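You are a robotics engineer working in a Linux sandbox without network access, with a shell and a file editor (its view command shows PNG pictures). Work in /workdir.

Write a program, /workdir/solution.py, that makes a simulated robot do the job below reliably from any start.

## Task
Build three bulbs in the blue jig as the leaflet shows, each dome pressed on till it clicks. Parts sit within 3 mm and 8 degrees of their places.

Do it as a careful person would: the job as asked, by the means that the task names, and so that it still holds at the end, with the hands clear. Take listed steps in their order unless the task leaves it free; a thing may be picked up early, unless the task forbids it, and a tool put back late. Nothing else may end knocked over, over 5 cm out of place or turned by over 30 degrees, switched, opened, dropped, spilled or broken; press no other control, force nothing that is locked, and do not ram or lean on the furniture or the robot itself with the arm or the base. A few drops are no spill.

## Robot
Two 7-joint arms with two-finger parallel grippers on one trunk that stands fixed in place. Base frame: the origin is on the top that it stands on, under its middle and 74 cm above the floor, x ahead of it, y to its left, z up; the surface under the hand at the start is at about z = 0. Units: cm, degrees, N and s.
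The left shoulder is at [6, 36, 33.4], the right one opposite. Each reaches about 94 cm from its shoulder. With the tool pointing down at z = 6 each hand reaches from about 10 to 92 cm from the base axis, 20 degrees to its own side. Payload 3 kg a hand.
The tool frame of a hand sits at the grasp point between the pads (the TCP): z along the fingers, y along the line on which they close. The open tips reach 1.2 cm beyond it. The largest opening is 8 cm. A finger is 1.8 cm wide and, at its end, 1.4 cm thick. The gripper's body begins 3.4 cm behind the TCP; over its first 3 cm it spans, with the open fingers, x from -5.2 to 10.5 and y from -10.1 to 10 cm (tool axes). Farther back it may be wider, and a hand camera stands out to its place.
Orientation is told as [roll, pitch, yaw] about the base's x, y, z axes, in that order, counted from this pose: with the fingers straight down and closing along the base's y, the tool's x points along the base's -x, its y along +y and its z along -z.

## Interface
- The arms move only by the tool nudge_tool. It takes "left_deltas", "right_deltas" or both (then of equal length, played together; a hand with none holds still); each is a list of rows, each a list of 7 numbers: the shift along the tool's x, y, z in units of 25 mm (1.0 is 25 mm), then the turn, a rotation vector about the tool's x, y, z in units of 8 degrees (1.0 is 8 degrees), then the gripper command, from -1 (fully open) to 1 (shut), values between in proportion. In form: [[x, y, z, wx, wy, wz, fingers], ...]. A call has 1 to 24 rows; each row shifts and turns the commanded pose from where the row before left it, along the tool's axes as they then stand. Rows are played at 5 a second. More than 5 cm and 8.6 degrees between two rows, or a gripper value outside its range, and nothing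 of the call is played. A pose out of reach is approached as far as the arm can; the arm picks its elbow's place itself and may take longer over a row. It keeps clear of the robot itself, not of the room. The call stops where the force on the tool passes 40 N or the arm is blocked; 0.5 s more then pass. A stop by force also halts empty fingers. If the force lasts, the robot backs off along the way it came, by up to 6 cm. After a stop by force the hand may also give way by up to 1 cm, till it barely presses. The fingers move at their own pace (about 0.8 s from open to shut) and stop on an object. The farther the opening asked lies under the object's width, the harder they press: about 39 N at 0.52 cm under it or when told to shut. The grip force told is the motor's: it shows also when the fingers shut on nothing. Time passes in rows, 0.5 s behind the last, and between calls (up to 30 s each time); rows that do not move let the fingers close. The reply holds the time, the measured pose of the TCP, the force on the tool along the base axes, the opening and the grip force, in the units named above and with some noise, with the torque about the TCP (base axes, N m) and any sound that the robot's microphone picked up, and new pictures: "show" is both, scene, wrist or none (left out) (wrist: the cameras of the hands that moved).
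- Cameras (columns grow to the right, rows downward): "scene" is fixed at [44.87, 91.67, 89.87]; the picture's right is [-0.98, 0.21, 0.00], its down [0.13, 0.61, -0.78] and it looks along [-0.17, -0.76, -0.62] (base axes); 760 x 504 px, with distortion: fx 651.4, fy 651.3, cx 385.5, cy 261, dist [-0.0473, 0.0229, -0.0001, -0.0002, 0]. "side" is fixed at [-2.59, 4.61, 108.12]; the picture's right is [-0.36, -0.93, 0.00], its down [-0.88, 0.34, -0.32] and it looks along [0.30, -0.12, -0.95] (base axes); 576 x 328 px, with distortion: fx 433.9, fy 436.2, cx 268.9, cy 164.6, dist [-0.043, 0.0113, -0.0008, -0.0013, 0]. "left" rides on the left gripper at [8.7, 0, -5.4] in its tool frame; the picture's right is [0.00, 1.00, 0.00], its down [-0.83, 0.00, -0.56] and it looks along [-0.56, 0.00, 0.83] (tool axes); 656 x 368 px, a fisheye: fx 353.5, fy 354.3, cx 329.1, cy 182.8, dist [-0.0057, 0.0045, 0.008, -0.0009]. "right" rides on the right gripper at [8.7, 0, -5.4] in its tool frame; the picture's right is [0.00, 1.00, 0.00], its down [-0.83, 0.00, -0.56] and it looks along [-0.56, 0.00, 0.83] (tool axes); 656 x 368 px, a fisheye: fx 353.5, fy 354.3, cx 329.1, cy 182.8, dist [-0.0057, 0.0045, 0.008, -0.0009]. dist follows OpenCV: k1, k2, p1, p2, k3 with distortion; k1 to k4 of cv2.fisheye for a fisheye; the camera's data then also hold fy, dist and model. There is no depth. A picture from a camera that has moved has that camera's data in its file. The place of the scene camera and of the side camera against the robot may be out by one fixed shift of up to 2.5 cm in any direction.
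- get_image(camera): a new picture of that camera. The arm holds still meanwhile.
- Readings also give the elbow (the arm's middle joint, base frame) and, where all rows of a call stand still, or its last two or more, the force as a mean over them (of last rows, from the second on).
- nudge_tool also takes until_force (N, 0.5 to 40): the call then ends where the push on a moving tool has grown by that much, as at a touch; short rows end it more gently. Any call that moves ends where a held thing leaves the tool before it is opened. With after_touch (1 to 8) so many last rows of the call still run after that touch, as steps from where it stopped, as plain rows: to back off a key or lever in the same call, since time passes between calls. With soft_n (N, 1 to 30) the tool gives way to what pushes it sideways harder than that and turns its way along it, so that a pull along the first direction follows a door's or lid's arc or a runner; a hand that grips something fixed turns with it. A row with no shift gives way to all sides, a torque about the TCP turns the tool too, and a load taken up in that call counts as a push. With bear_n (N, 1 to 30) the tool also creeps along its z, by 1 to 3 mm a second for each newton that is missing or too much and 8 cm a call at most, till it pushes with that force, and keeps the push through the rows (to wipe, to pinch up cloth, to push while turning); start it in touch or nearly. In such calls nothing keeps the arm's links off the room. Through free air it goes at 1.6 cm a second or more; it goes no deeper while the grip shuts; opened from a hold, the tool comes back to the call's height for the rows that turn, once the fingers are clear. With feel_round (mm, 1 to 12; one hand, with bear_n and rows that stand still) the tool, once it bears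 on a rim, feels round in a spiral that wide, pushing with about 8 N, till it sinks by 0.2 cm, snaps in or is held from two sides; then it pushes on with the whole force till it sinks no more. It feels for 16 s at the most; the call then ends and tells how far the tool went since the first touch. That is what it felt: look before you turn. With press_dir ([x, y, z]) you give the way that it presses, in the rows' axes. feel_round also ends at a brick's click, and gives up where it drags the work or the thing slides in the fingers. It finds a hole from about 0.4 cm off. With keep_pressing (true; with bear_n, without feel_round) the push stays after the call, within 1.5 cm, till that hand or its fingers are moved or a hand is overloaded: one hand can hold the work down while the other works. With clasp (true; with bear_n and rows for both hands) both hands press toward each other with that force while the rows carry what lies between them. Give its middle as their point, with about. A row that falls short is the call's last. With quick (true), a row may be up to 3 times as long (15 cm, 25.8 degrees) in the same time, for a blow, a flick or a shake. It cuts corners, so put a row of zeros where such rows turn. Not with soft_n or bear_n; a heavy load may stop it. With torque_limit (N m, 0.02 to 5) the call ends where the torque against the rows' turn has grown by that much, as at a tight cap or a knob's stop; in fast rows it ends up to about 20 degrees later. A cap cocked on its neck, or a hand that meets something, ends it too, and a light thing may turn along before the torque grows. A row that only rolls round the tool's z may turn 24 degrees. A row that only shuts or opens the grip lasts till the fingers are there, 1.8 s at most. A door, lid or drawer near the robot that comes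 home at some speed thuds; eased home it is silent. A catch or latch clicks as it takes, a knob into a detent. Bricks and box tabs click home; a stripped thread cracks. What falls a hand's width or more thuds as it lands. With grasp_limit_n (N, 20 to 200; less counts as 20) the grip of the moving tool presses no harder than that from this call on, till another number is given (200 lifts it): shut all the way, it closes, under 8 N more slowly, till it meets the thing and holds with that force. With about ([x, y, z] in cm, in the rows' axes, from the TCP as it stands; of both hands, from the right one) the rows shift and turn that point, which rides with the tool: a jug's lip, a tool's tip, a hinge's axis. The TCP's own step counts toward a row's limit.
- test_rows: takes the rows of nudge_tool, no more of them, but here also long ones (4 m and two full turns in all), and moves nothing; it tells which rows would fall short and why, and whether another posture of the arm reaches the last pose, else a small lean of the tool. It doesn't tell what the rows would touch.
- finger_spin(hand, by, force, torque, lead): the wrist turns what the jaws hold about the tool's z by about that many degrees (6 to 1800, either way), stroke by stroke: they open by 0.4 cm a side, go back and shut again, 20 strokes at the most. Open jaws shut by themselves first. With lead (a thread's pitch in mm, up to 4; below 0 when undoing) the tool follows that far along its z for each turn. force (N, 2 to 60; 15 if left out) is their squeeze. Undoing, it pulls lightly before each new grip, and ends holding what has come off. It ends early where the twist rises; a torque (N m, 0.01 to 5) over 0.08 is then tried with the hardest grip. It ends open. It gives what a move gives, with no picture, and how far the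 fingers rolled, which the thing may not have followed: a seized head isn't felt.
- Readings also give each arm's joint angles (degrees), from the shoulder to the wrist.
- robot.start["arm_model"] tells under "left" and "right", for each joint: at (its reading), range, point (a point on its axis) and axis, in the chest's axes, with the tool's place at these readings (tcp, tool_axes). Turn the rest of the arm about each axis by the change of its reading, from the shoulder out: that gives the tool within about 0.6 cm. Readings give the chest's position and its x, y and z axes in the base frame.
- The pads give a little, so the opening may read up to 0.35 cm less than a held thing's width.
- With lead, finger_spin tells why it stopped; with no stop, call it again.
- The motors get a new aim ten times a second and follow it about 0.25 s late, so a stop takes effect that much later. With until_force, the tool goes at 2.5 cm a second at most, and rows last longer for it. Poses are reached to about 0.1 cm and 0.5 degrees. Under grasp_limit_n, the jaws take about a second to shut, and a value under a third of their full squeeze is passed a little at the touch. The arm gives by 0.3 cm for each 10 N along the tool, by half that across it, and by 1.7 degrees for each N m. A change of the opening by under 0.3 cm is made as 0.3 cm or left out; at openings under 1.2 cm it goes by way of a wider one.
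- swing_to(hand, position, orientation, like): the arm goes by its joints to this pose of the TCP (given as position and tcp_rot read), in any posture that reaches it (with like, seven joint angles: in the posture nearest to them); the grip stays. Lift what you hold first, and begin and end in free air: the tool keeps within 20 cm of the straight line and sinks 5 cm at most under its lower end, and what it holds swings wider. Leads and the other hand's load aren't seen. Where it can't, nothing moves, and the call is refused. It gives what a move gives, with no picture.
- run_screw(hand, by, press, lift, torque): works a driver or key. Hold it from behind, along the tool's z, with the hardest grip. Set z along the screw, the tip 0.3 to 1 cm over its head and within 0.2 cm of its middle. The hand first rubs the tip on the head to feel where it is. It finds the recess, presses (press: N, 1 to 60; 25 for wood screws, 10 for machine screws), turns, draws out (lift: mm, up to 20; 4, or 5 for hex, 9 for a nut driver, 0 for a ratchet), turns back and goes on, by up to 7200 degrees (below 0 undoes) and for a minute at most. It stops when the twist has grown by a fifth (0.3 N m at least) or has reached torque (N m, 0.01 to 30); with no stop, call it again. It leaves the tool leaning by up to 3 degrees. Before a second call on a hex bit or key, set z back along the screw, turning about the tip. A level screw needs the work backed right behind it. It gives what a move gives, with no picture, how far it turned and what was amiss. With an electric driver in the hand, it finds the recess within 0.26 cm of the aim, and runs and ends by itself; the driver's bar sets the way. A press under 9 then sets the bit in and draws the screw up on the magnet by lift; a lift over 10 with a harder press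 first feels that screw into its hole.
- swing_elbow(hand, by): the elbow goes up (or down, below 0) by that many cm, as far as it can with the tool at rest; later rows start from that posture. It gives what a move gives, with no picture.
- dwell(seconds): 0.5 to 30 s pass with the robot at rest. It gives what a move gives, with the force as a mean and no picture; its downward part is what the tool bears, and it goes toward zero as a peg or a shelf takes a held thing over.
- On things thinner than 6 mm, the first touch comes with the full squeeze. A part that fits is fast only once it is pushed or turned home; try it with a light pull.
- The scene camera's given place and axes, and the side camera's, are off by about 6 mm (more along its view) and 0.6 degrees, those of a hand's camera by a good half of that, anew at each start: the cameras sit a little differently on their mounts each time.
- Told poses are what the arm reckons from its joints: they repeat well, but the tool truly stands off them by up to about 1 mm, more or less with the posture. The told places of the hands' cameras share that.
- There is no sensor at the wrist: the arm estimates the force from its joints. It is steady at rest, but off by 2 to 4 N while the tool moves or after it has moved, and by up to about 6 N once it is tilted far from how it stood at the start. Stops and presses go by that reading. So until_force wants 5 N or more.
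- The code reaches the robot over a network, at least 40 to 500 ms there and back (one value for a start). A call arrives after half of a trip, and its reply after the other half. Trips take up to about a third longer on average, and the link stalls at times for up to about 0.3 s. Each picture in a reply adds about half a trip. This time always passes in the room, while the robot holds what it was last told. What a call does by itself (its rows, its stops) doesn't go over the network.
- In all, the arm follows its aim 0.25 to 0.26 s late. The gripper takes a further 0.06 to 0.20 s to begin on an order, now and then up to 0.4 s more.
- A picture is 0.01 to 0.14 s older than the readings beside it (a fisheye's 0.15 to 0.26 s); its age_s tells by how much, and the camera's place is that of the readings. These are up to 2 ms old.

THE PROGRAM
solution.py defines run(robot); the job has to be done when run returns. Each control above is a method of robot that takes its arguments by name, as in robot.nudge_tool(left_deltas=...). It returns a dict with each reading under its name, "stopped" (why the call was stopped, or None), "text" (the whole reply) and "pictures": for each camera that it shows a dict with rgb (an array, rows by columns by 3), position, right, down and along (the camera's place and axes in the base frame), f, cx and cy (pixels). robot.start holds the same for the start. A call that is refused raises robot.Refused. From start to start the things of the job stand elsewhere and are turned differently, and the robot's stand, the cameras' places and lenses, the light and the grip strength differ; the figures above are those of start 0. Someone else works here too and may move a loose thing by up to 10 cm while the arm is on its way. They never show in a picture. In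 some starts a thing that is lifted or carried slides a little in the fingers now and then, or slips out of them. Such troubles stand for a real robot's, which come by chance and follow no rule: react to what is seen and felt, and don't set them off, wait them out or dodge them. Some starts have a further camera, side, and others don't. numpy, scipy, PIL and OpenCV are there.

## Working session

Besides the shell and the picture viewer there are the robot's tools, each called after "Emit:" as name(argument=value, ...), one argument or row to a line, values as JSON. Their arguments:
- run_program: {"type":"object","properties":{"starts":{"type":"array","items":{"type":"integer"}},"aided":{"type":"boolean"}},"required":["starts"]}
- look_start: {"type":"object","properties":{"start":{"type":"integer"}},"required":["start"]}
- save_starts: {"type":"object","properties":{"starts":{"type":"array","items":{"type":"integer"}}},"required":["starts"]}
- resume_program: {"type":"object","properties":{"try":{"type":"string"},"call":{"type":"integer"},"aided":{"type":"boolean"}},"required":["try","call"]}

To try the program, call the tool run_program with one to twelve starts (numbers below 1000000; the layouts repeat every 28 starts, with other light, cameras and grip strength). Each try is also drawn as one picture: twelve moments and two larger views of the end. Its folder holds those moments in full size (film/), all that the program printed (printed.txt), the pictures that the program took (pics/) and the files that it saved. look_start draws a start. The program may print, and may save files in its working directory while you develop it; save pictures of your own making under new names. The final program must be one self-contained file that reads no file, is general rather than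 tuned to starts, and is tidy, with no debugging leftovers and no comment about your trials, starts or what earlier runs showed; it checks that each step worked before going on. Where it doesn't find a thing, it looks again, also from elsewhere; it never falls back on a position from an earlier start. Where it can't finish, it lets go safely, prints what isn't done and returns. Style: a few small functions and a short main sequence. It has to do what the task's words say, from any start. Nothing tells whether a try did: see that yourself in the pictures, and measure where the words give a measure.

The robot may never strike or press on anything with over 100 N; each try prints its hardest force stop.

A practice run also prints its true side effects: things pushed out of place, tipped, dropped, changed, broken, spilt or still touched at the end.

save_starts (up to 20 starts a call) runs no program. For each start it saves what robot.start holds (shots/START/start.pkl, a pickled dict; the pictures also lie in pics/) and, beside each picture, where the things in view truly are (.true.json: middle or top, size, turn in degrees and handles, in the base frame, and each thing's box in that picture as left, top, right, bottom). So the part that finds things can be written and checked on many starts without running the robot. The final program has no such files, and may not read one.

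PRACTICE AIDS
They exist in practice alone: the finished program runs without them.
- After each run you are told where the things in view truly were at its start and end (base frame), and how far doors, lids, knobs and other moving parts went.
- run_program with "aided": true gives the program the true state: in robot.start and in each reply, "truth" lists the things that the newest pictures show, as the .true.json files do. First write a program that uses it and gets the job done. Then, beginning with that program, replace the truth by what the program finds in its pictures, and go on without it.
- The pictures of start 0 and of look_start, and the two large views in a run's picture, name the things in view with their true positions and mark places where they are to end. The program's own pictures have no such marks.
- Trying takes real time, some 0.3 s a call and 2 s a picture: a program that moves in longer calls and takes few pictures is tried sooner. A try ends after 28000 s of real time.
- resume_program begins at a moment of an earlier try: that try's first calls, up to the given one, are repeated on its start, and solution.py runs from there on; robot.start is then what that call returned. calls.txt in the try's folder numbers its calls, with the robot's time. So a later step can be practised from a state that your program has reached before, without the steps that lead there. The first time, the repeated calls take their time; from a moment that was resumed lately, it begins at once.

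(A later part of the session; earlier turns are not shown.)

View /workdir/dev/scenes0.png

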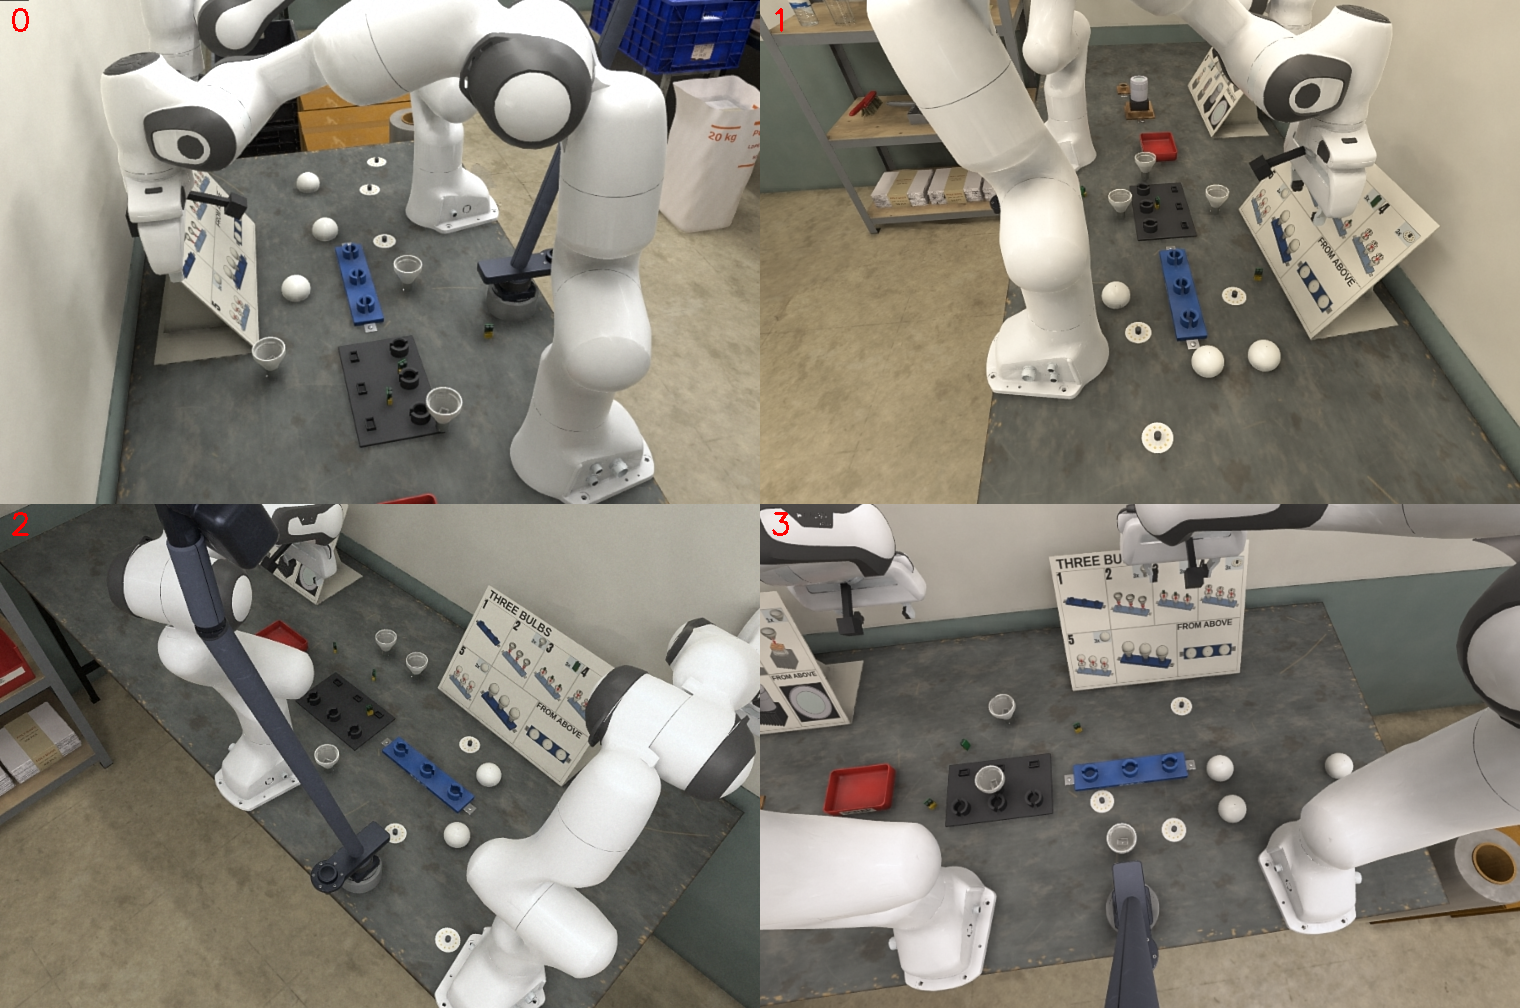

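View /workdir/dev/scenes1.png

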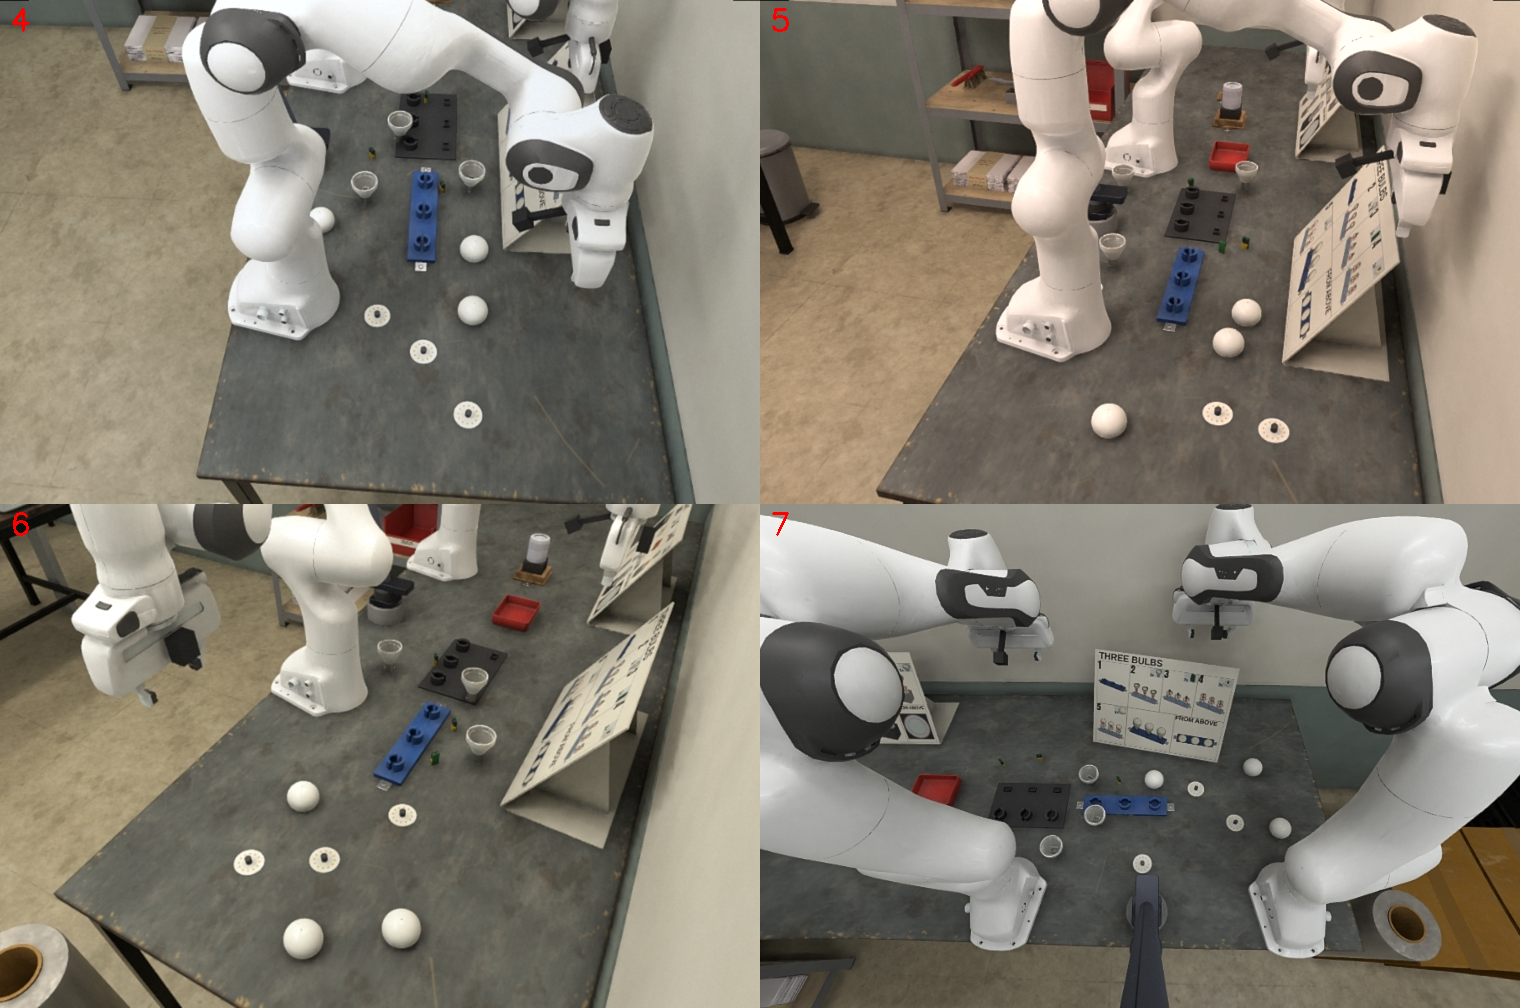

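```bash
cd /workdir; python3 -c "
import json,glob
for i in range(28):
    T={}
    for f in glob.glob(f'shots/{i}/pics/*.true.json'):
        for t in json.load(open(f))['things']:
            T[(t['name'],tuple(t['centre']))]=t
    d={}
    for (n,c),t in sorted(T.items()):
        d.setdefault(n,[]).append('(%g,%g%s%s)'%(c[0],c[1],(' z%g'%t['foot_top_z'][0]) if t['foot_top_z'][0] else '', ' T%g'%t['tilt'] if t['tilt'] else '')+(' y%g'%t['yaw'] if n=='leaflet' else ''))
    print(i,' | '.join(n.split()[-1]+' '+''.join(v) for n,v in d.items()))
"
```

```text
0 body (19.4,-9.3)(22.2,26.7 z0.6)(48.7,8.7) | driver (7.5,7.7)(25.8,13.8 z0.6)(29.5,19.6 z0.6) | plate (15.1,-62.6)(19.6,-49.1)(20.5,-26.7) | leaflet (59.6,-18.6) y-92 | dome (33.4,-32.1)(34.9,-53.4)(42.2,-12.7)
1 body (18.4,4.2)(26.6,21.5)(42.6,3.5) | driver (9.1,14.7)(28,6.6 z0.6)(46.6,-21) | plate (19.1,-32.5)(20,-54)(40.2,-25.3) | leaflet (60.1,-16.6) y-86 | dome (15.4,-23.4)(30.9,-41.4)(41.5,-41.4) | tray (32.2,36)
2 body (13.4,24.8)(50.4,30.8)(50.8,42.7) | driver (32.4,30.1 z0.6)(41.7,53.8)(42.1,38.6) | plate (2.4,-23.8)(12.4,1.2)(43.4,5.6) | leaflet (59.9,2.4) y-93 | dome (21.4,-9.4)(28.6,-26.1)(38.9,-4) | tray (32.2,66)
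3 body (12.9,0.5)(28.5,25.9 z0.6)(46.4,23.8) | driver (26.9,40.4)(40.5,33.7)(41.3,7.8) | plate (14.8,-10.5)(23.2,3.9)(44.9,-17.3) | leaflet (62.2,-12.6) y-90 | dome (17.4,-23.4)(23.9,-49.5)(27,-22.8) | tray (32.2,56)
4 body (16,-9.3)(22.6,9.9 z0.6)(39.4,-4.5) | driver (16.3,4.3)(28.4,24.3 z0.6)(33.1,-5.1) | plate (21.1,-38.9)(30.6,-46.3)(39.2,-58.5) | leaflet (56.1,-0.2) y-90 | dome (6.9,-16.5)(39.9,-37.2)(40.2,-22.1)
5 body (2.2,17.5)(8,-14.3)(33.1,26.3) | driver (19.1,22.4 z0.6)(31,-3.7)(35.8,-1) | plate (5.3,-23)(36.4,-51.3)(46,-52.9) | leaflet (56.3,-16.3) y-91 | dome (19,-57.9)(36.1,-34.8)(38.6,-25.4)
6 body (12.7,-22.3)(34.7,-24.6 z0.6)(42.5,-41.5) | driver (21.9,-15.8 z0.6)(34.8,-35.3)(35.3,-46.5) | plate (17.1,-82.9)(28.2,-76.5)(35.6,-61.5) | leaflet (61.1,-30.9) y-92 | dome (17.7,-67.1)(33.5,-90.7)(45.7,-82.4)
7 body (14.7,25.2)(23.7,14.7)(36.6,17.9) | driver (37.3,9.4)(42.9,47.9)(45.2,35.9) | plate (12.3,1.4)(24.5,-25.4)(35.4,-14.6) | leaflet (58.2,-3.2) y-100 | dome (22.6,-37.9)(37.8,-1.6)(42.9,-33.1)
8 body (11.4,-6.8)(42.8,-42.1)(44.3,-21.6) | driver (13.3,-27.1)(16.5,-51.2)(40.7,-5) | plate (7,-69.2)(7.2,-52.9)(21.5,-44.2) | dome (38.6,-31)(40.7,-68.9)(50.8,-73.6)
9 body (15.3,4.9)(40,-7.8)(44.8,7.6) | driver (25.8,35)(32.1,25.5 z0.6)(35,30.8) | plate (26.3,-35.4)(36,-63.6)(41.4,-22.7) | leaflet (60.9,-7.6) y-90 | dome (9.6,-20.4)(14.2,-9.3)(41.6,-40.6)
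10 body (17.5,-10.2)(27,21.1 z0.6)(49.6,16.2) | driver (17.9,-4)(32.7,21.7 z0.6)(43.6,5.7) | plate (12.4,-18.3)(16.4,-43.7)(22.8,-19) | leaflet (58.9,-13.2) y-90 | dome (3.7,-20.5)(39.5,-26.5)(45,-42)
11 body (28.4,-19.6 z0.6)(35.4,-58.2)(42.4,-28.9) | driver (15.7,-44.1)(16.9,-6.5)(38.3,-10.4 T90) | plate (8.6,-55.8)(17.2,-52.2)(37.7,-94.6) | leaflet (60.1,33) y-90 | dome (7.9,-86.1)(18.2,-63.7)(42.2,-41.7) | tray (32.2,6)
12 body (18.7,-10.8)(37.7,6.5)(50,16.3) | driver (8.7,7.8)(23.3,-15.9 T90)(28.7,10.9 z0.6) | plate (11.4,-47.6)(19.2,-25.5)(29.5,-34.8) | leaflet (54.7,-17.5) y-97 | dome (27.7,-50.1)(30.8,-60.4)(36.7,-23.6)
13 body (16.7,-25.8)(23,-4.7 z0.6)(40.1,-16.9 z-2.8 T72) | driver (39.9,-8.9)(42.4,-13.1)(45.1,-12.5) | plate (26.1,-72.4)(36.7,-77)(42.1,-39.6) | leaflet (59.3,-31.5) y-93 | dome (19.9,-42.7)(34.8,-60.2)(39.6,-27.9)
14 body (13.6,10.5)(26.7,34.7 z0.6)(37.5,17.7) | driver (35.2,44)(39.9,-0.9)(40.1,-8) | plate (11.7,2)(16,-19.3)(34.9,-20.9) | leaflet (54.2,3.7) y-91 | dome (7.4,-19.8)(9.9,-9)(33.4,-7.8) | tray (27.2,61)
15 body (4.8,-22.1)(23.1,3.6)(40.7,-30) | driver (20.9,-30.8)(30.3,-15.9 z0.6)(31.6,-7.1 z0.6) | plate (20,-81.8)(22.2,-64.9)(47.6,-71.3) | leaflet (58.9,-24.8) y-92 | dome (4.2,-56.8)(31,-63.2)(47.8,-54.9) | tray (32.2,21)
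16 body (3.7,-17.2)(33.7,-36.8)(41.3,-26.1) | driver (17.4,-31.5)(32.6,-16.2 z0.6)(53.1,-10.6) | plate (23.1,-78.2)(24.5,-61.8)(42,-44.6) | leaflet (59.3,-41.7) y-85 | dome (9.7,-54.3)(20.7,-88.8)(42.8,-67.7)
17 body (12.8,-1.1)(34.3,31.2 z-2.9 T73)(38.8,-2.3) | driver (10.9,14.1)(13.4,10)(16.7,7.4) | plate (12.6,-17.9)(16.2,-9.8)(19,-48) | leaflet (61.5,-8.7) y-91 | dome (38.9,-40)(39,-18.4)(52.2,-49.3) | tray (32.2,46)
18 body (8.1,-61)(21.3,-25.4 z0.6)(36.6,-50.2) | driver (22,-32.3 z0.6)(28.5,-48)(29.8,-53.1) | plate (18.4,-88.4)(33.7,-100.2)(35.4,-65.8) | dome (5.2,-90)(15.9,-74.9)(27.2,-107.9)
19 body (3.7,-15.8)(9.8,-2.7)(26.2,-28.3) | driver (33,1.7)(41.4,-15.3)(43.5,-36.9) | plate (20.5,-78.6)(22.7,-61)(48.4,-71.1) | leaflet (58.2,-32.5) y-93 | dome (35.8,-63.3)(36.5,-79.1)(41.9,-48.9)
20 body (15.4,5.7)(21.9,19.1)(39.4,-27.6) | driver (24.4,1.4 z0.6)(37.8,7.6)(39.4,-5.6) | plate (18.1,-28.7)(26.6,-72.3)(30,-49.9) | leaflet (60.4,-10.5) y-85 | dome (3.5,-63.3)(14.6,-16.8)(44.5,-50.5)
21 body (18,17.6)(24.9,28.9)(39.2,26.3) | driver (9.2,55.7)(10,47.3)(29.7,46.3 z0.6) | plate (12.3,-0.2)(38.8,6)(48.5,-3.2) | leaflet (57,25.8) y-88 | dome (21.1,4.2)(31.9,-5.4)(50,-14.5) | tray (32.2,76)
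22 body (23.2,-15.1)(23.6,13.6 z0.6)(43.7,21.2) | driver (22.7,1)(26,20.7 z0.6)(29.5,13.2 z0.6) | plate (19,-63.2)(28.7,-31.9)(40,-18.5) | leaflet (61,-13.5) y-87 | dome (3.9,-51.1)(35.9,-49.4)(43.5,-35.8)
23 body (10.8,6.4)(35.3,-10 z-2.9 T73)(41.9,32.2) | driver (22.7,3)(32.6,12.4 T90)(38,46.5) | plate (16.7,-7.2)(19.2,-38.1)(23.1,-22.7) | leaflet (61.5,-9.2) y-92 | dome (32.9,-40.9)(41.3,-26.6)(44.3,-10.6)
24 body (23.4,11.4 z-2.9 T73)(24.3,-2.3)(42.9,19.4) | driver (10.7,19.6)(12.6,-7.6)(17.6,24.8) | plate (16,-16.7)(24,-33)(42.1,-14) | leaflet (59.1,3.1) y-90 | dome (24.9,-24.5)(39,1.9)(40.7,-34.3)
25 body (27.7,21.8 z0.6)(28.1,8 z0.6)(42.6,6.4) | driver (13.8,-8.3)(19.9,-3.2)(44.5,14.9) | plate (27.7,-36.8)(37.9,-57.1)(44.5,-40.6) | leaflet (59.9,-12.9) y-95 | dome (16.1,-21.5)(23.1,-60.2)(40.8,-15.3) | tray (32.2,46)
26 body (14.9,6.4)(25.2,14.7 z0.6)(45.6,35.5) | driver (18.1,29.1)(25.4,36.5 z0.6)(31.2,24.8 z0.6) | plate (11.9,-21.7)(24.6,-35.2)(47.9,-36.4) | lens (29.2,83 z10.5) | leaflet (54.1,-8.2) y-92(60.1,83) y-90 | dome (19.1,-10.4)(36.4,-1.7)(37.8,-16.7) | tray (32.2,56)
27 body (28.7,-3 z0.6)(32.2,23.3)(42.7,6.7) | driver (15.1,8.3)(37.7,3.4 T90)(43.2,-12.8) | plate (23.3,-44.1)(27.6,-64)(35.7,-41.6) | leaflet (59.6,-20.2) y-89(60,63) y-90 | dome (17.2,-22.8)(39.8,-26.7)(50.8,-51.3) | tray (32.2,36)
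```

View /workdir/dev/scenes2.png

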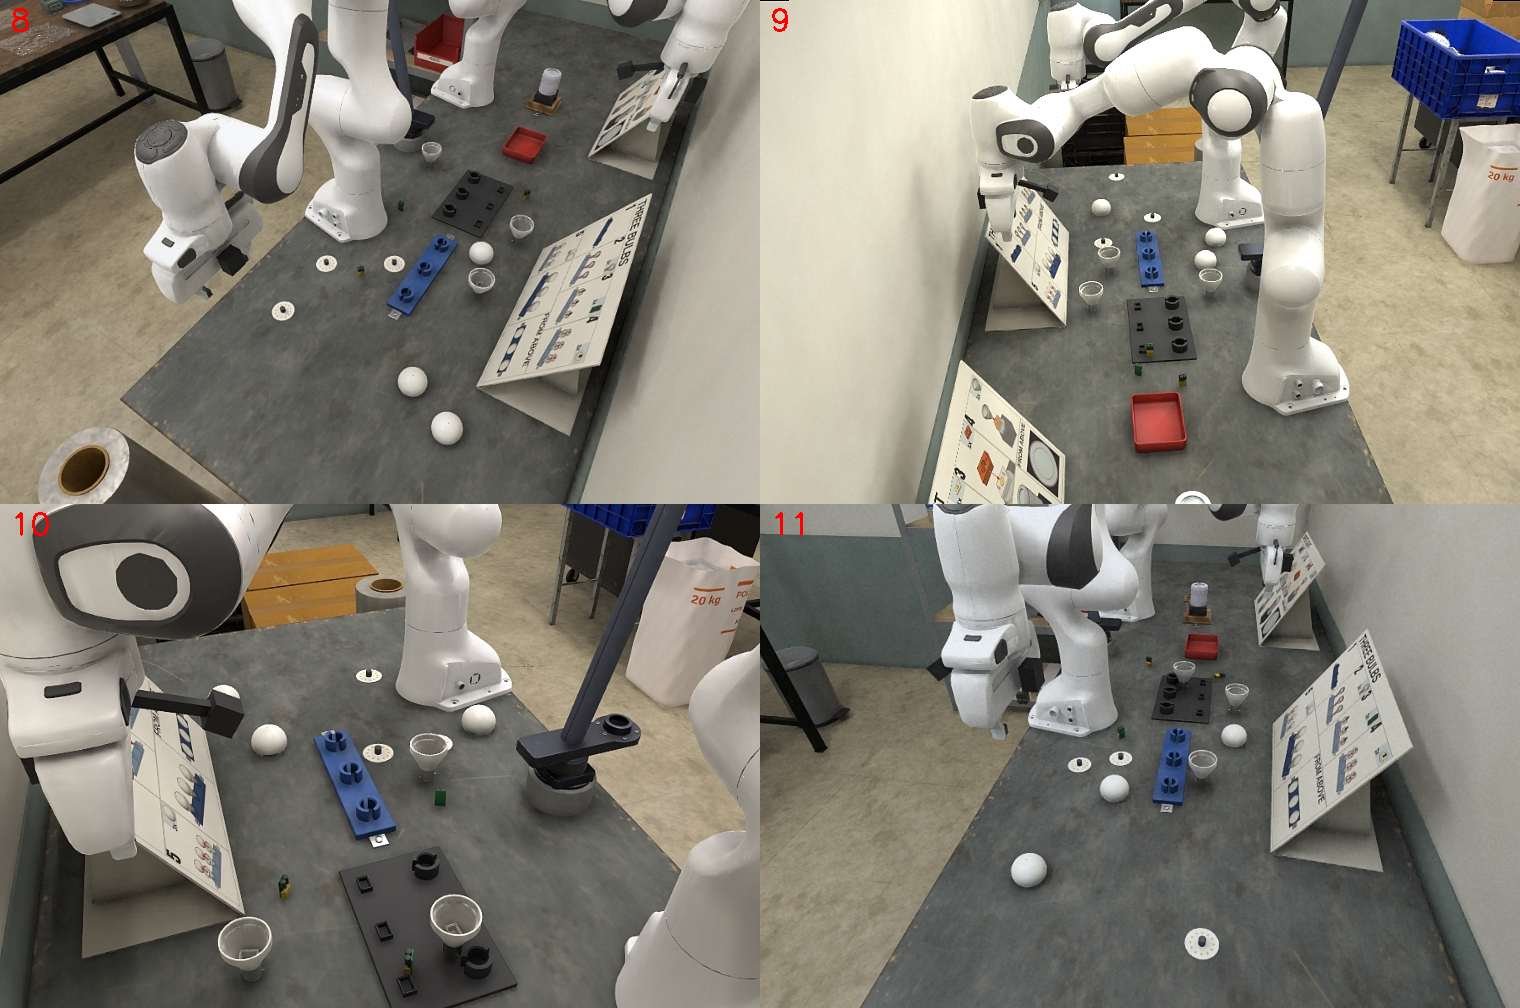

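View /workdir/dev/scenes3.png

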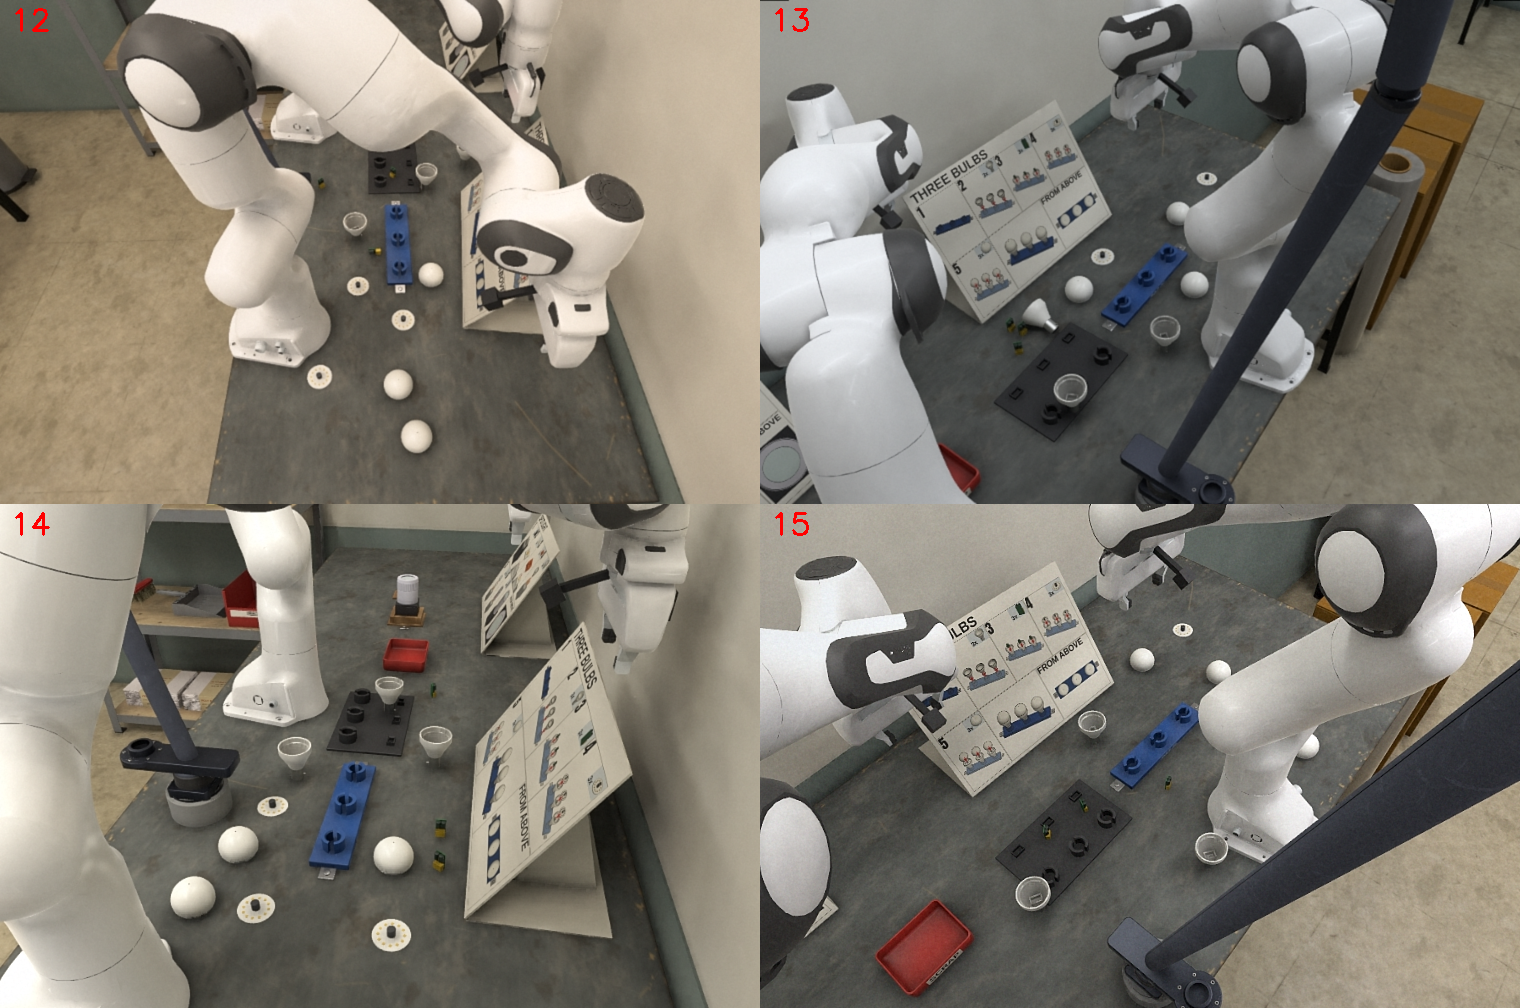

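View /workdir/dev/scenes4.png

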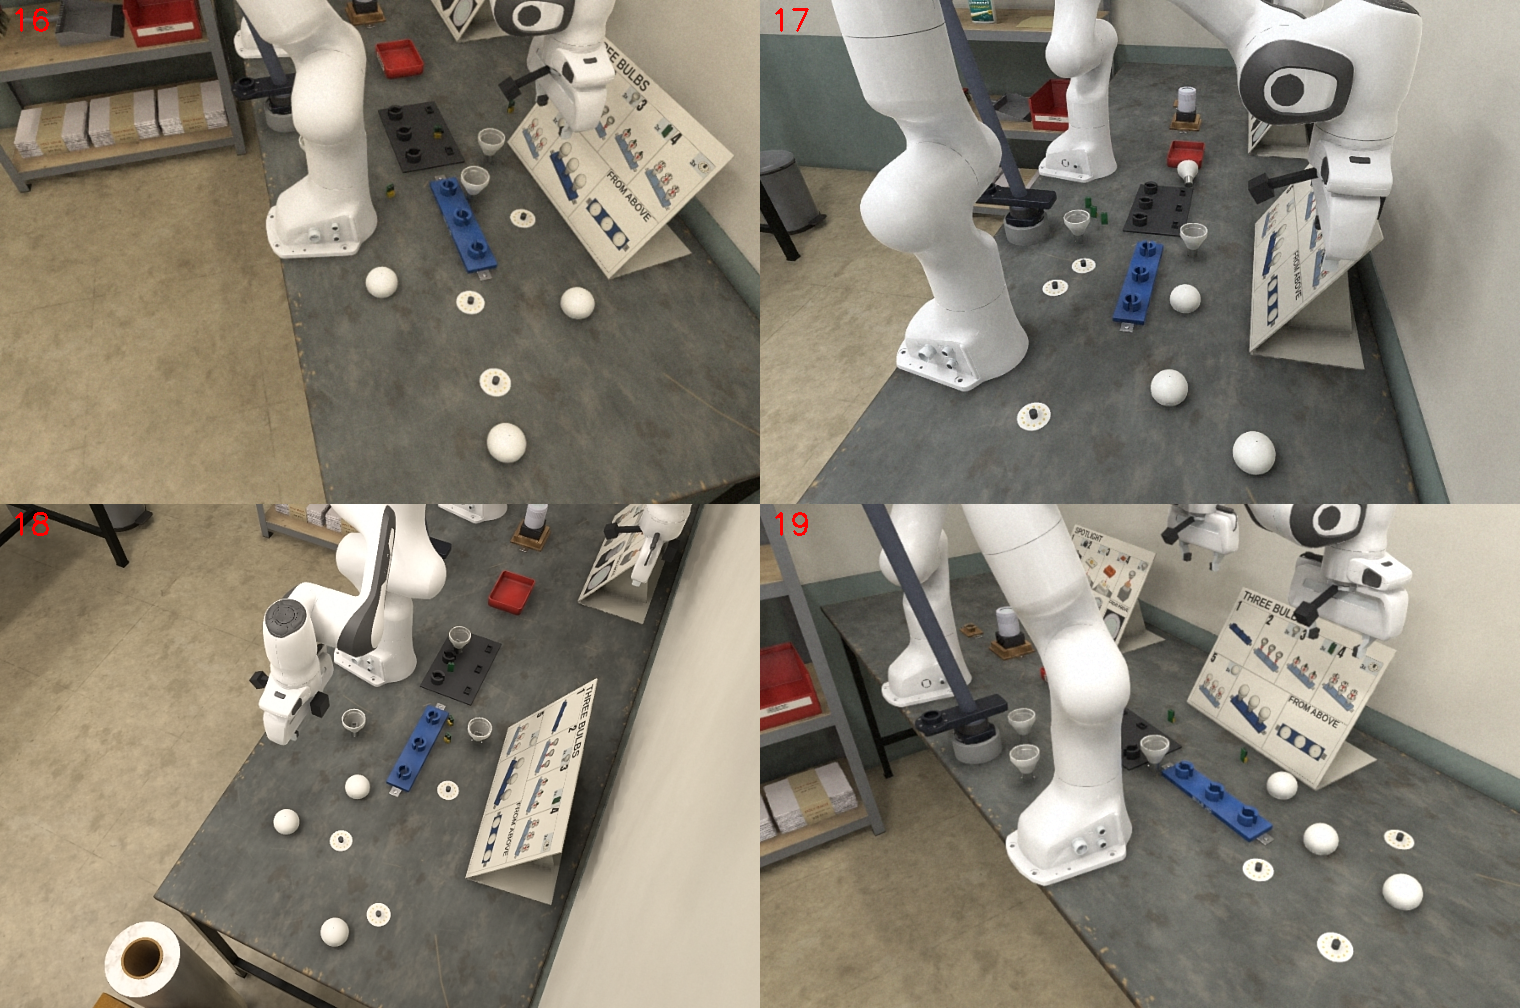

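View /workdir/dev/scenes5.png

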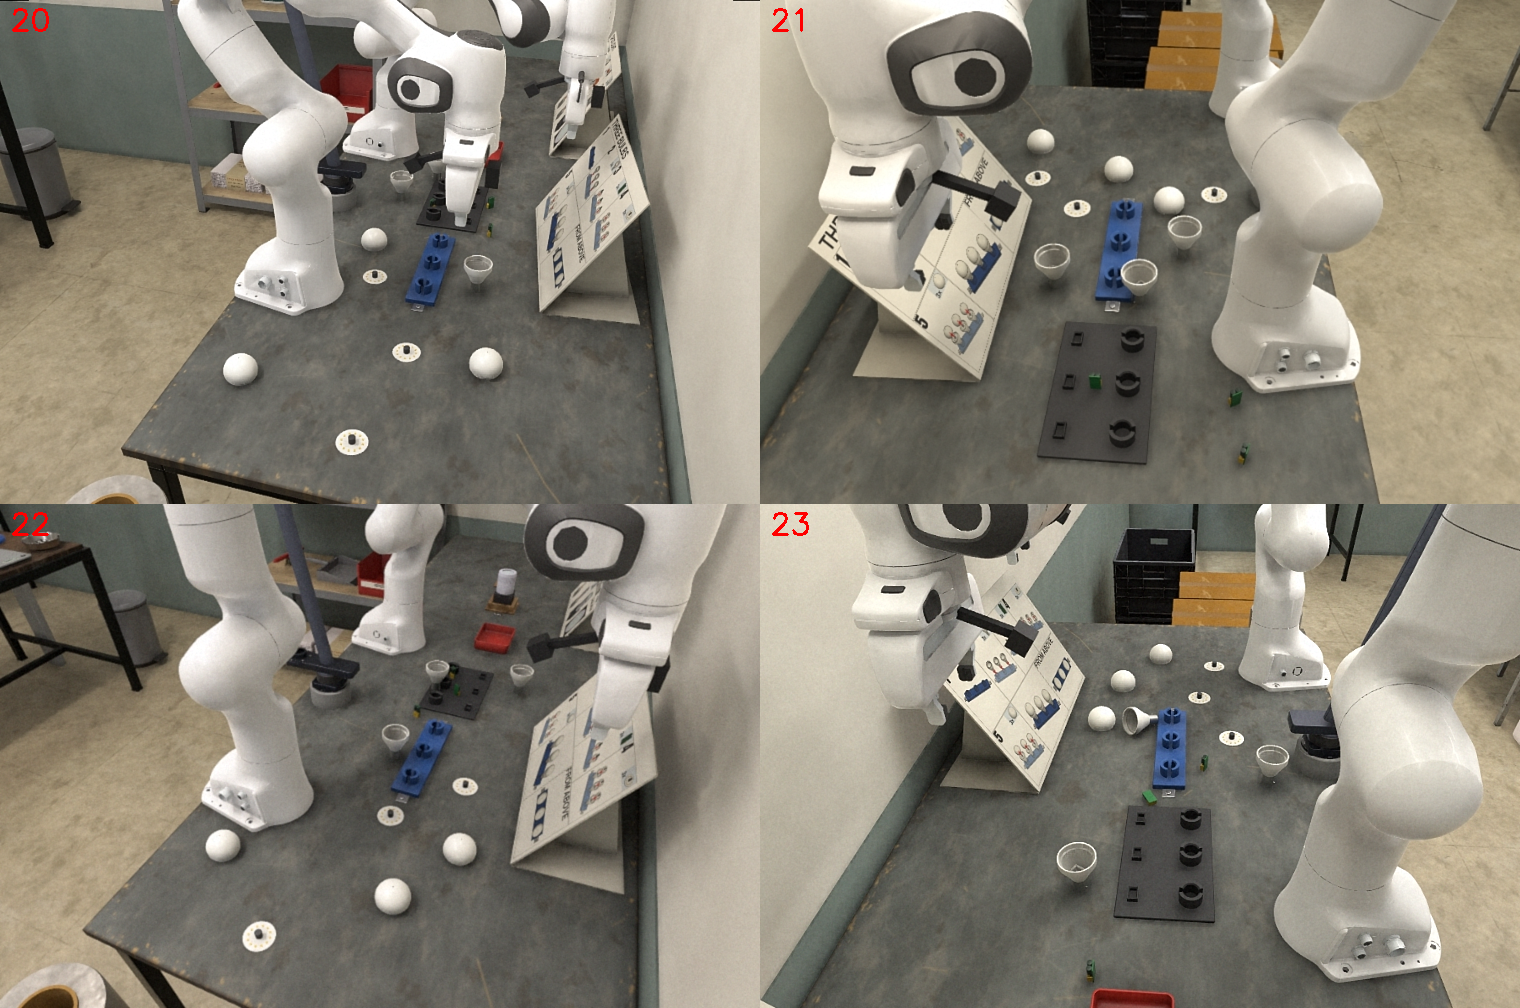

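View /workdir/dev/scenes6.png

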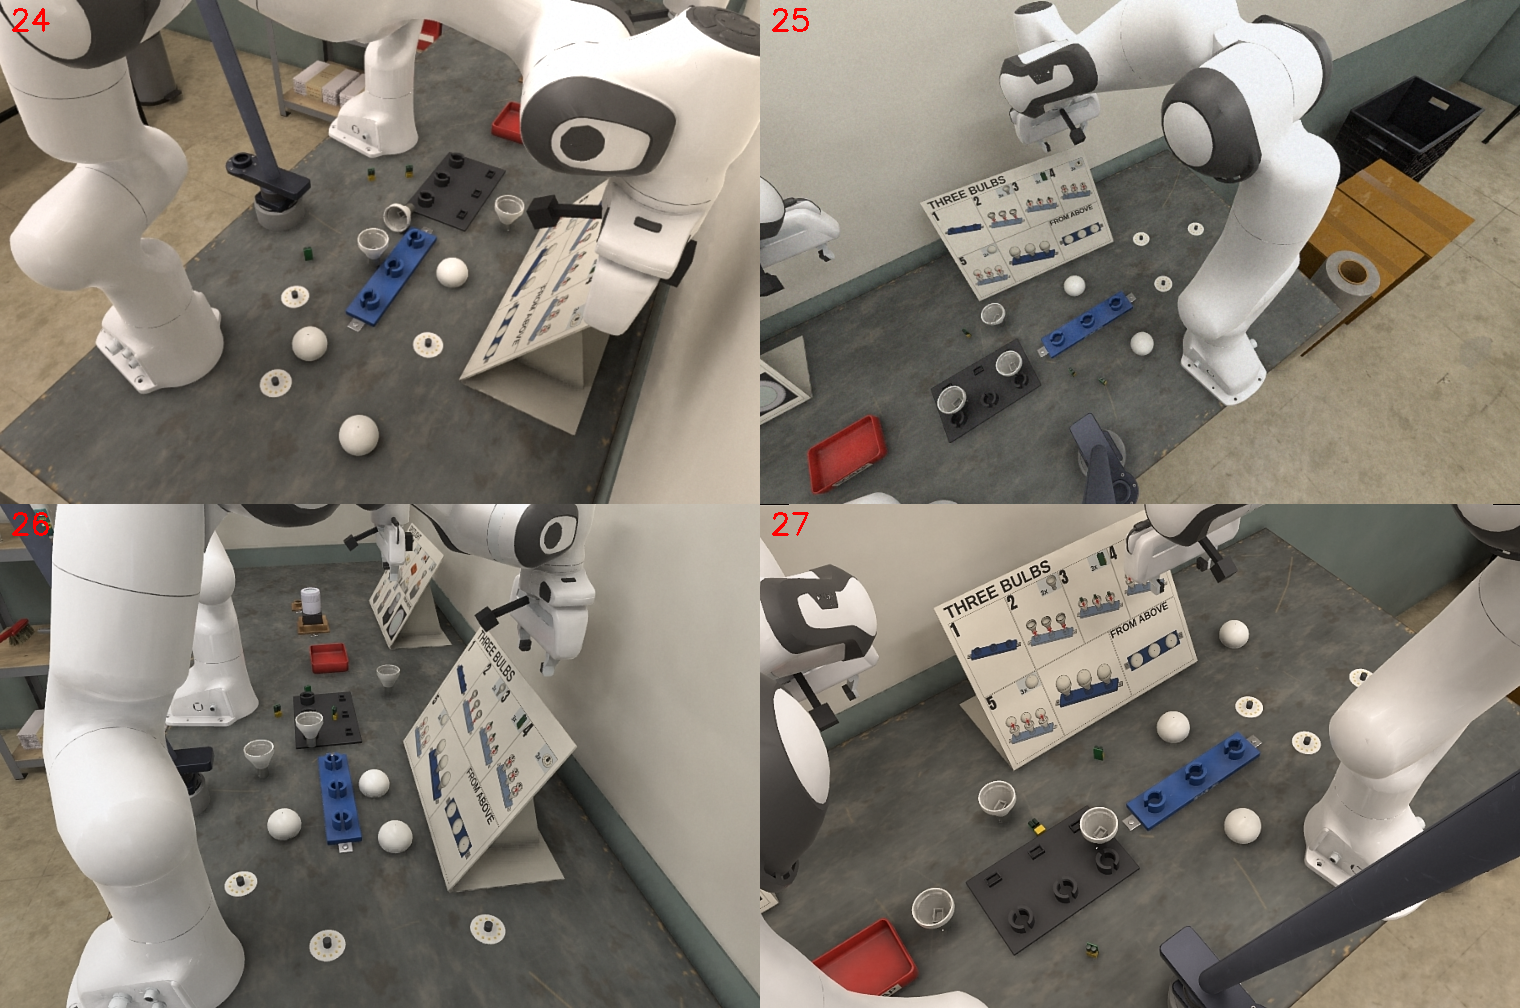

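```bash
cd /workdir; cat > dev/base.py <<'EOF'
import numpy as np, cv2, pickle, json
from scipy.spatial.transform import Rotation as Rot
R0 = np.diag([-1.0, 1.0, -1.0])
def rpy_to_R(rpy): return Rot.from_euler('xyz', rpy, degrees=True).as_matrix() @ R0
def R_to_rpy(R): return Rot.from_matrix(R @ R0).as_euler('xyz', degrees=True)
def down(yaw, pitch=0, roll=0): return rpy_to_R([roll, pitch, yaw])
class Arm:
    def __init__(s, robot, name, st):
        s.robot, s.name, s.st = robot, name, st
        s.grip = -1.0
    @property
    def p(s): return np.array(s.st['r'][s.name + '_position'], float)
    @property
    def R(s): return rpy_to_R(s.st['r'][s.name + '_tcp_rot'])
    def rows(s, p, R, step=4.5, turn=8.0, p0=None, R_0=None):
        p0 = s.p if p0 is None else p0; R_0 = s.R if R_0 is None else R_0
        rv = Rot.from_matrix(R_0.T @ R).as_rotvec()
        n = max(1, int(np.ceil(max(np.linalg.norm(p - p0) / step, np.degrees(np.linalg.norm(rv)) / turn))))
        out = []
        for i in range(n):
            Ri = R_0 @ Rot.from_rotvec(rv * i / n).as_matrix()
            out.append(list(Ri.T @ (p - p0) / n / 2.5) + list(np.degrees(rv) / n / 8) + [s.grip])
        return [[float(x) for x in r] for r in out]
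    def call(s, rows, **kw):
        r = s.robot.nudge_tool(**{s.name + '_deltas': rows}, **kw)
        s.st['r'] = r
        if r['stopped']: print('STOP', s.name, r['stopped'])
        return r
    def move(s, p, R=None, step=4.5, turn=8.0, **kw):
        p = np.array(p, float); R = s.R if R is None else R
        rows = s.rows(p, R, step, turn)
        for i in range(0, len(rows), 24):
            r = s.call(rows[i:i + 24], **kw)
            if r['stopped']: break
        return r
    def width(s, w, **kw):
        s.grip = float(np.clip(1 - w / 4, -1, 1))
        return s.call([[0, 0, 0, 0, 0, 0, s.grip]], **kw)
    def look(s, tag=None):
        r = s.robot.get_image(camera=s.name)
        pic = r['pictures'][s.name]
        if tag: pickle.dump(dict(pic=pic, truth=r.get('truth'), p=s.p, R=s.R), open(tag + '.pkl', 'wb'))
        return pic
CAM_T = np.array([8.7, 0, -5.4]); CAM_A = np.array([-0.563, 0, 0.826])
def view(arm, target, dist, yaw, pitch, tag=None, safe=None):
    R = down(yaw, pitch)
    p = np.array(target, float) - R @ (CAM_T + CAM_A * dist)
    if safe:
        arm.move([arm.p[0], arm.p[1], max(safe, arm.p[2])])
        arm.move([p[0], p[1], max(safe, p[2])], R)
    arm.move(p, R)
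    print(tag, np.round(p, 1), arm.p, arm.st['r'][arm.name + '_joint angles'])
    return arm.look(tag)
EOF
cat dev/base.py > solution.py; cat >> solution.py <<'EOF'
def run(robot):
    st = {'r': robot.start}
    L, Rr = Arm(robot, 'left', st), Arm(robot, 'right', st)
    print([m for m in dir(robot) if not m.startswith('_')])
    print(robot.start.get('truth'))
    r = L.move([45, 35, 33]); print(r['text']); print({k: v for k, v in r.items() if k not in ('pictures', 'text')})
    print(robot.test_rows(right_deltas=[[10, 0, 0, 0, 0, 0, -1], [20, 0, 0, 0, 0, 0, -1]]))
    Rr.move([42, -18, 33])
    view(Rr, [60, -18, 14], 32, 0, -20, 'leaf0')
    for i, (y, x, z) in enumerate([(-13, 62, 18), (-25, 62, 18), (-32, 62, 18), (-5, 55, 7), (-18, 55, 7), (-31, 55, 7)]):
        view(Rr, [x, y, z], 17, 0, -20, f'leaf{i+1}')
    Rr.move([38, -25, 20], down(0))
    view(Rr, [29, -13, 0], 28, 0, 34, 'jig0')
    view(Rr, [29, -13, 2], 15, 0, 20, 'jig1')
    view(Rr, [19.4, -9.3, 6], 14, 0, 34, 'body0', 20)
    view(Rr, [20.5, -26.7, 1], 14, 60, 10, 'plate0', 20)
    view(Rr, [33.4, -32.1, 2], 16, 0, 0, 'dome0', 20)
    Rr.move([40, -45, 30], down(0))
    view(L, [25.8, 13.8, 2.1], 14, -60, 0, 'drv0', 22)
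    view(L, [25.8, 13.8, 2.1], 14, 21, 0, 'drv1', 22)
    view(L, [25.8, 13.8, 2.1], 14, -150, 0, 'drv2', 22)
    view(L, [48.7, 8.7, 4], 16, -20, -25, 'body1', 22)
EOF
```

```text
(no output)
```

Emit:
run_program(
  starts=[0],
  aided=true,
)

```text
start 0: the program ran to its end; ended at 61 s after 51 calls; force stops 0; side effects: none; picture: runs/003_start0/film.png
truly, at the start (base frame, cm): bulb body middle [48.7, 8.7, 3.4], turned -147.0 degrees; bulb driver middle [7.5, 7.7, 1.5], turned -10.0 degrees; diode plate middle [20.5, -26.7, 0.7], turned -174.0 degrees; bulb body middle [22.2, 26.7, 4.0], turned 54.0 degrees; bulb driver middle [29.5, 19.6, 2.1], turned 80.0 degrees; diode plate middle [19.6, -49.1, 0.7], turned -68.0 degrees; bulb body middle [19.4, -9.3, 3.4], turned -141.0 degrees; bulb driver middle [25.8, 13.8, 2.1], turned 21.0 degrees; diode plate middle [15.1, -62.6, 0.7], turned 139.0 degrees; opal dome middle [33.4, -32.1, 2.1], turned -107.0 degrees; opal dome middle [42.2, -12.7, 2.1], turned -163.0 degrees; opal dome middle [34.9, -53.4, 2.1], turned -72.0 degrees; leaflet middle [59.6, -18.6, 13.3], turned -92.0 degrees
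truly, at the end (base frame, cm): bulb body middle [48.7, 8.7, 3.4], turned -147.0 degrees; bulb driver middle [7.5, 7.7, 1.5], turned -10.0 degrees; diode plate middle [20.5, -26.7, 0.7], turned -174.0 degrees; bulb body middle [22.2, 26.7, 4.0], turned 54.0 degrees; bulb driver middle [29.5, 19.6, 2.1], turned 80.0 degrees; diode plate middle [19.6, -49.1, 0.7], turned -68.0 degrees; bulb body middle [19.4, -9.3, 3.4], turned -141.0 degrees; bulb driver middle [25.8, 13.8, 2.1], turned 21.0 degrees; diode plate middle [15.1, -62.6, 0.7], turned 139.0 degrees; opal dome middle [33.4, -32.1, 2.1], turned -107.0 degrees; opal dome middle [42.2, -12.7, 2.1], turned -163.0 degrees; opal dome middle [34.9, -53.4, 2.1], turned -72.0 degrees; leaflet middle [59.6, -18.6, 13.3], turned -92.0 degrees; scrap tray middle [32.2, 46.0, 1.5], turned -90.0 degrees
lb body', 'centre': [19.4, -9.3, 3.4], 'size': [5.7, 5.7, 6.8], 'yaw': -141.0, 'tilt': 0, 'foot_top_z': [0.0, 6.8]}, {'name': 'bulb driver', 'centre': [25.8, 13.8, 2.1], 'size': [1.6, 0.9, 3.0], 'yaw': 21.0, 'tilt': 0, 'foot_top_z': [0.6, 3.6]}, {'name': 'diode plate', 'centre': [15.1, -62.6, 0.7], 'size': [5.1, 5.1, 1.4], 'yaw': 139.0, 'tilt': 0, 'foot_top_z': [0.0, 1.4]}, {'name': 'opal dome', 'centre': [33.4, -32.1, 2.1], 'size': [5.9, 5.9, 4.1], 'yaw': -107.0, 'tilt': 0, 'foot_top_z': [0.0, 4.1]}, {'name': 'opal dome', 'centre': [42.2, -12.7, 2.1], 'size': [5.9, 5.9, 4.1], 'yaw': -163.0, 'tilt': 0, 'foot_top_z': [0.0, 4.1]}, {'name': 'opal dome', 'centre': [34.9, -53.4, 2.1], 'size': [5.9, 5.9, 4.1], 'yaw': -72.0, 'tilt': 0, 'foot_top_z': [0.0, 4.1]}, {'name': 'leaflet', 'centre': [59.6, -18.6, 13.3], 'size': [42.0, 19.3, 26.5], 'yaw': -92.0, 'tilt': 0, 'foot_top_z': [0.0, 26.5]}, {'name': 'scrap tray', 'centre': [32.2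, 46.0, 1.5], 'size': [13.0, 10.0, 3.0], 'yaw': -90.0, 'tilt': 0, 'foot_top_z': [0.0, 3.0]}], 'pictures': {}}
leaf0 [ 44.1 -18.   30.6] [ 44.08 -18.03  30.59] [9.8, -29.6, 18.4, 157.0, 0.0, 33.5, 27.5]
leaf1 [ 58.2 -13.   25.8] [ 58.2  -12.92  25.78] [-0.1, 3.0, 24.4, 132.7, -19.8, 27.8, 40.1]
leaf2 [ 58.2 -25.   25.8] [ 58.21 -25.01  25.88] [-5.6, -3.8, 17.6, 141.8, -7.3, 21.7, 18.4]
leaf3 [ 58.2 -32.   25.8] [ 58.22 -32.04  25.8 ] [-7.7, -5.1, 12.2, 143.5, -1.4, 21.5, 5.7]
leaf4 [51.2 -5.  14.8] [51.33 -4.95 14.75] [11.7, 15.1, 21.0, 134.4, -49.3, 21.3, 76.3]
leaf5 [ 51.2 -18.   14.8] [ 51.24 -18.14  14.75] [0.8, 6.8, 15.3, 148.0, -48.9, 8.8, 63.0]
leaf6 [ 51.2 -31.   14.8] [ 51.23 -30.85  14.99] [-11.7, 2.3, 12.4, 156.2, -33.2, 1.9, 33.5]
jig0 [ 33.1 -13.   18.6] [ 33.08 -13.14  18.63] [10.6, -2.1, 21.1, 143.3, 19.1, 69.9, 19.9]
jig1 [ 31.6 -13.    8.5] [ 31.64 -12.93   8.56] [14.1, 5.8, 23.8, 154.8, 16.5, 37.1, 23.4]
body0 [23.5 -9.3 10.7] [23.54 -9.34 10.61] [19.8, 3.4, 26.3, 154.2, 29.2, 51.6, 22.3]
plate0 [ 21.4 -25.1   6.9] [ 21.7  -23.85  19.66] [-16.2, -98.2, 71.3, 173.8, 61.6, 105.9, -68.8]
dome0 [ 33.1 -32.1   9.8] [ 33.08 -32.11   9.85] [-54.0, -55.2, 90.1, 170.8, 83.5, 55.6, -42.7]
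drv0 [26.2 13.1  8.3] [26.09 13.12  8.34] [40.2, -2.8, 9.6, 172.5, 4.6, 10.4, -14.5]
drv1 [26.6 14.1  8.3] [26.56 14.18  8.32] [17.9, -3.7, 32.3, 173.0, 10.9, 10.5, 60.2]
drv2 [25.1 13.4  8.3] [25.05 13.37  8.34] [86.8, -4.7, -42.5, 173.5, -17.6, 10.6, -88.0]
body1 [45.3  9.9 11. ] [45.39  9.98 10.97] [32.1, 14.2, -8.5, 141.0, -101.3, 0.0, 105.8]
```

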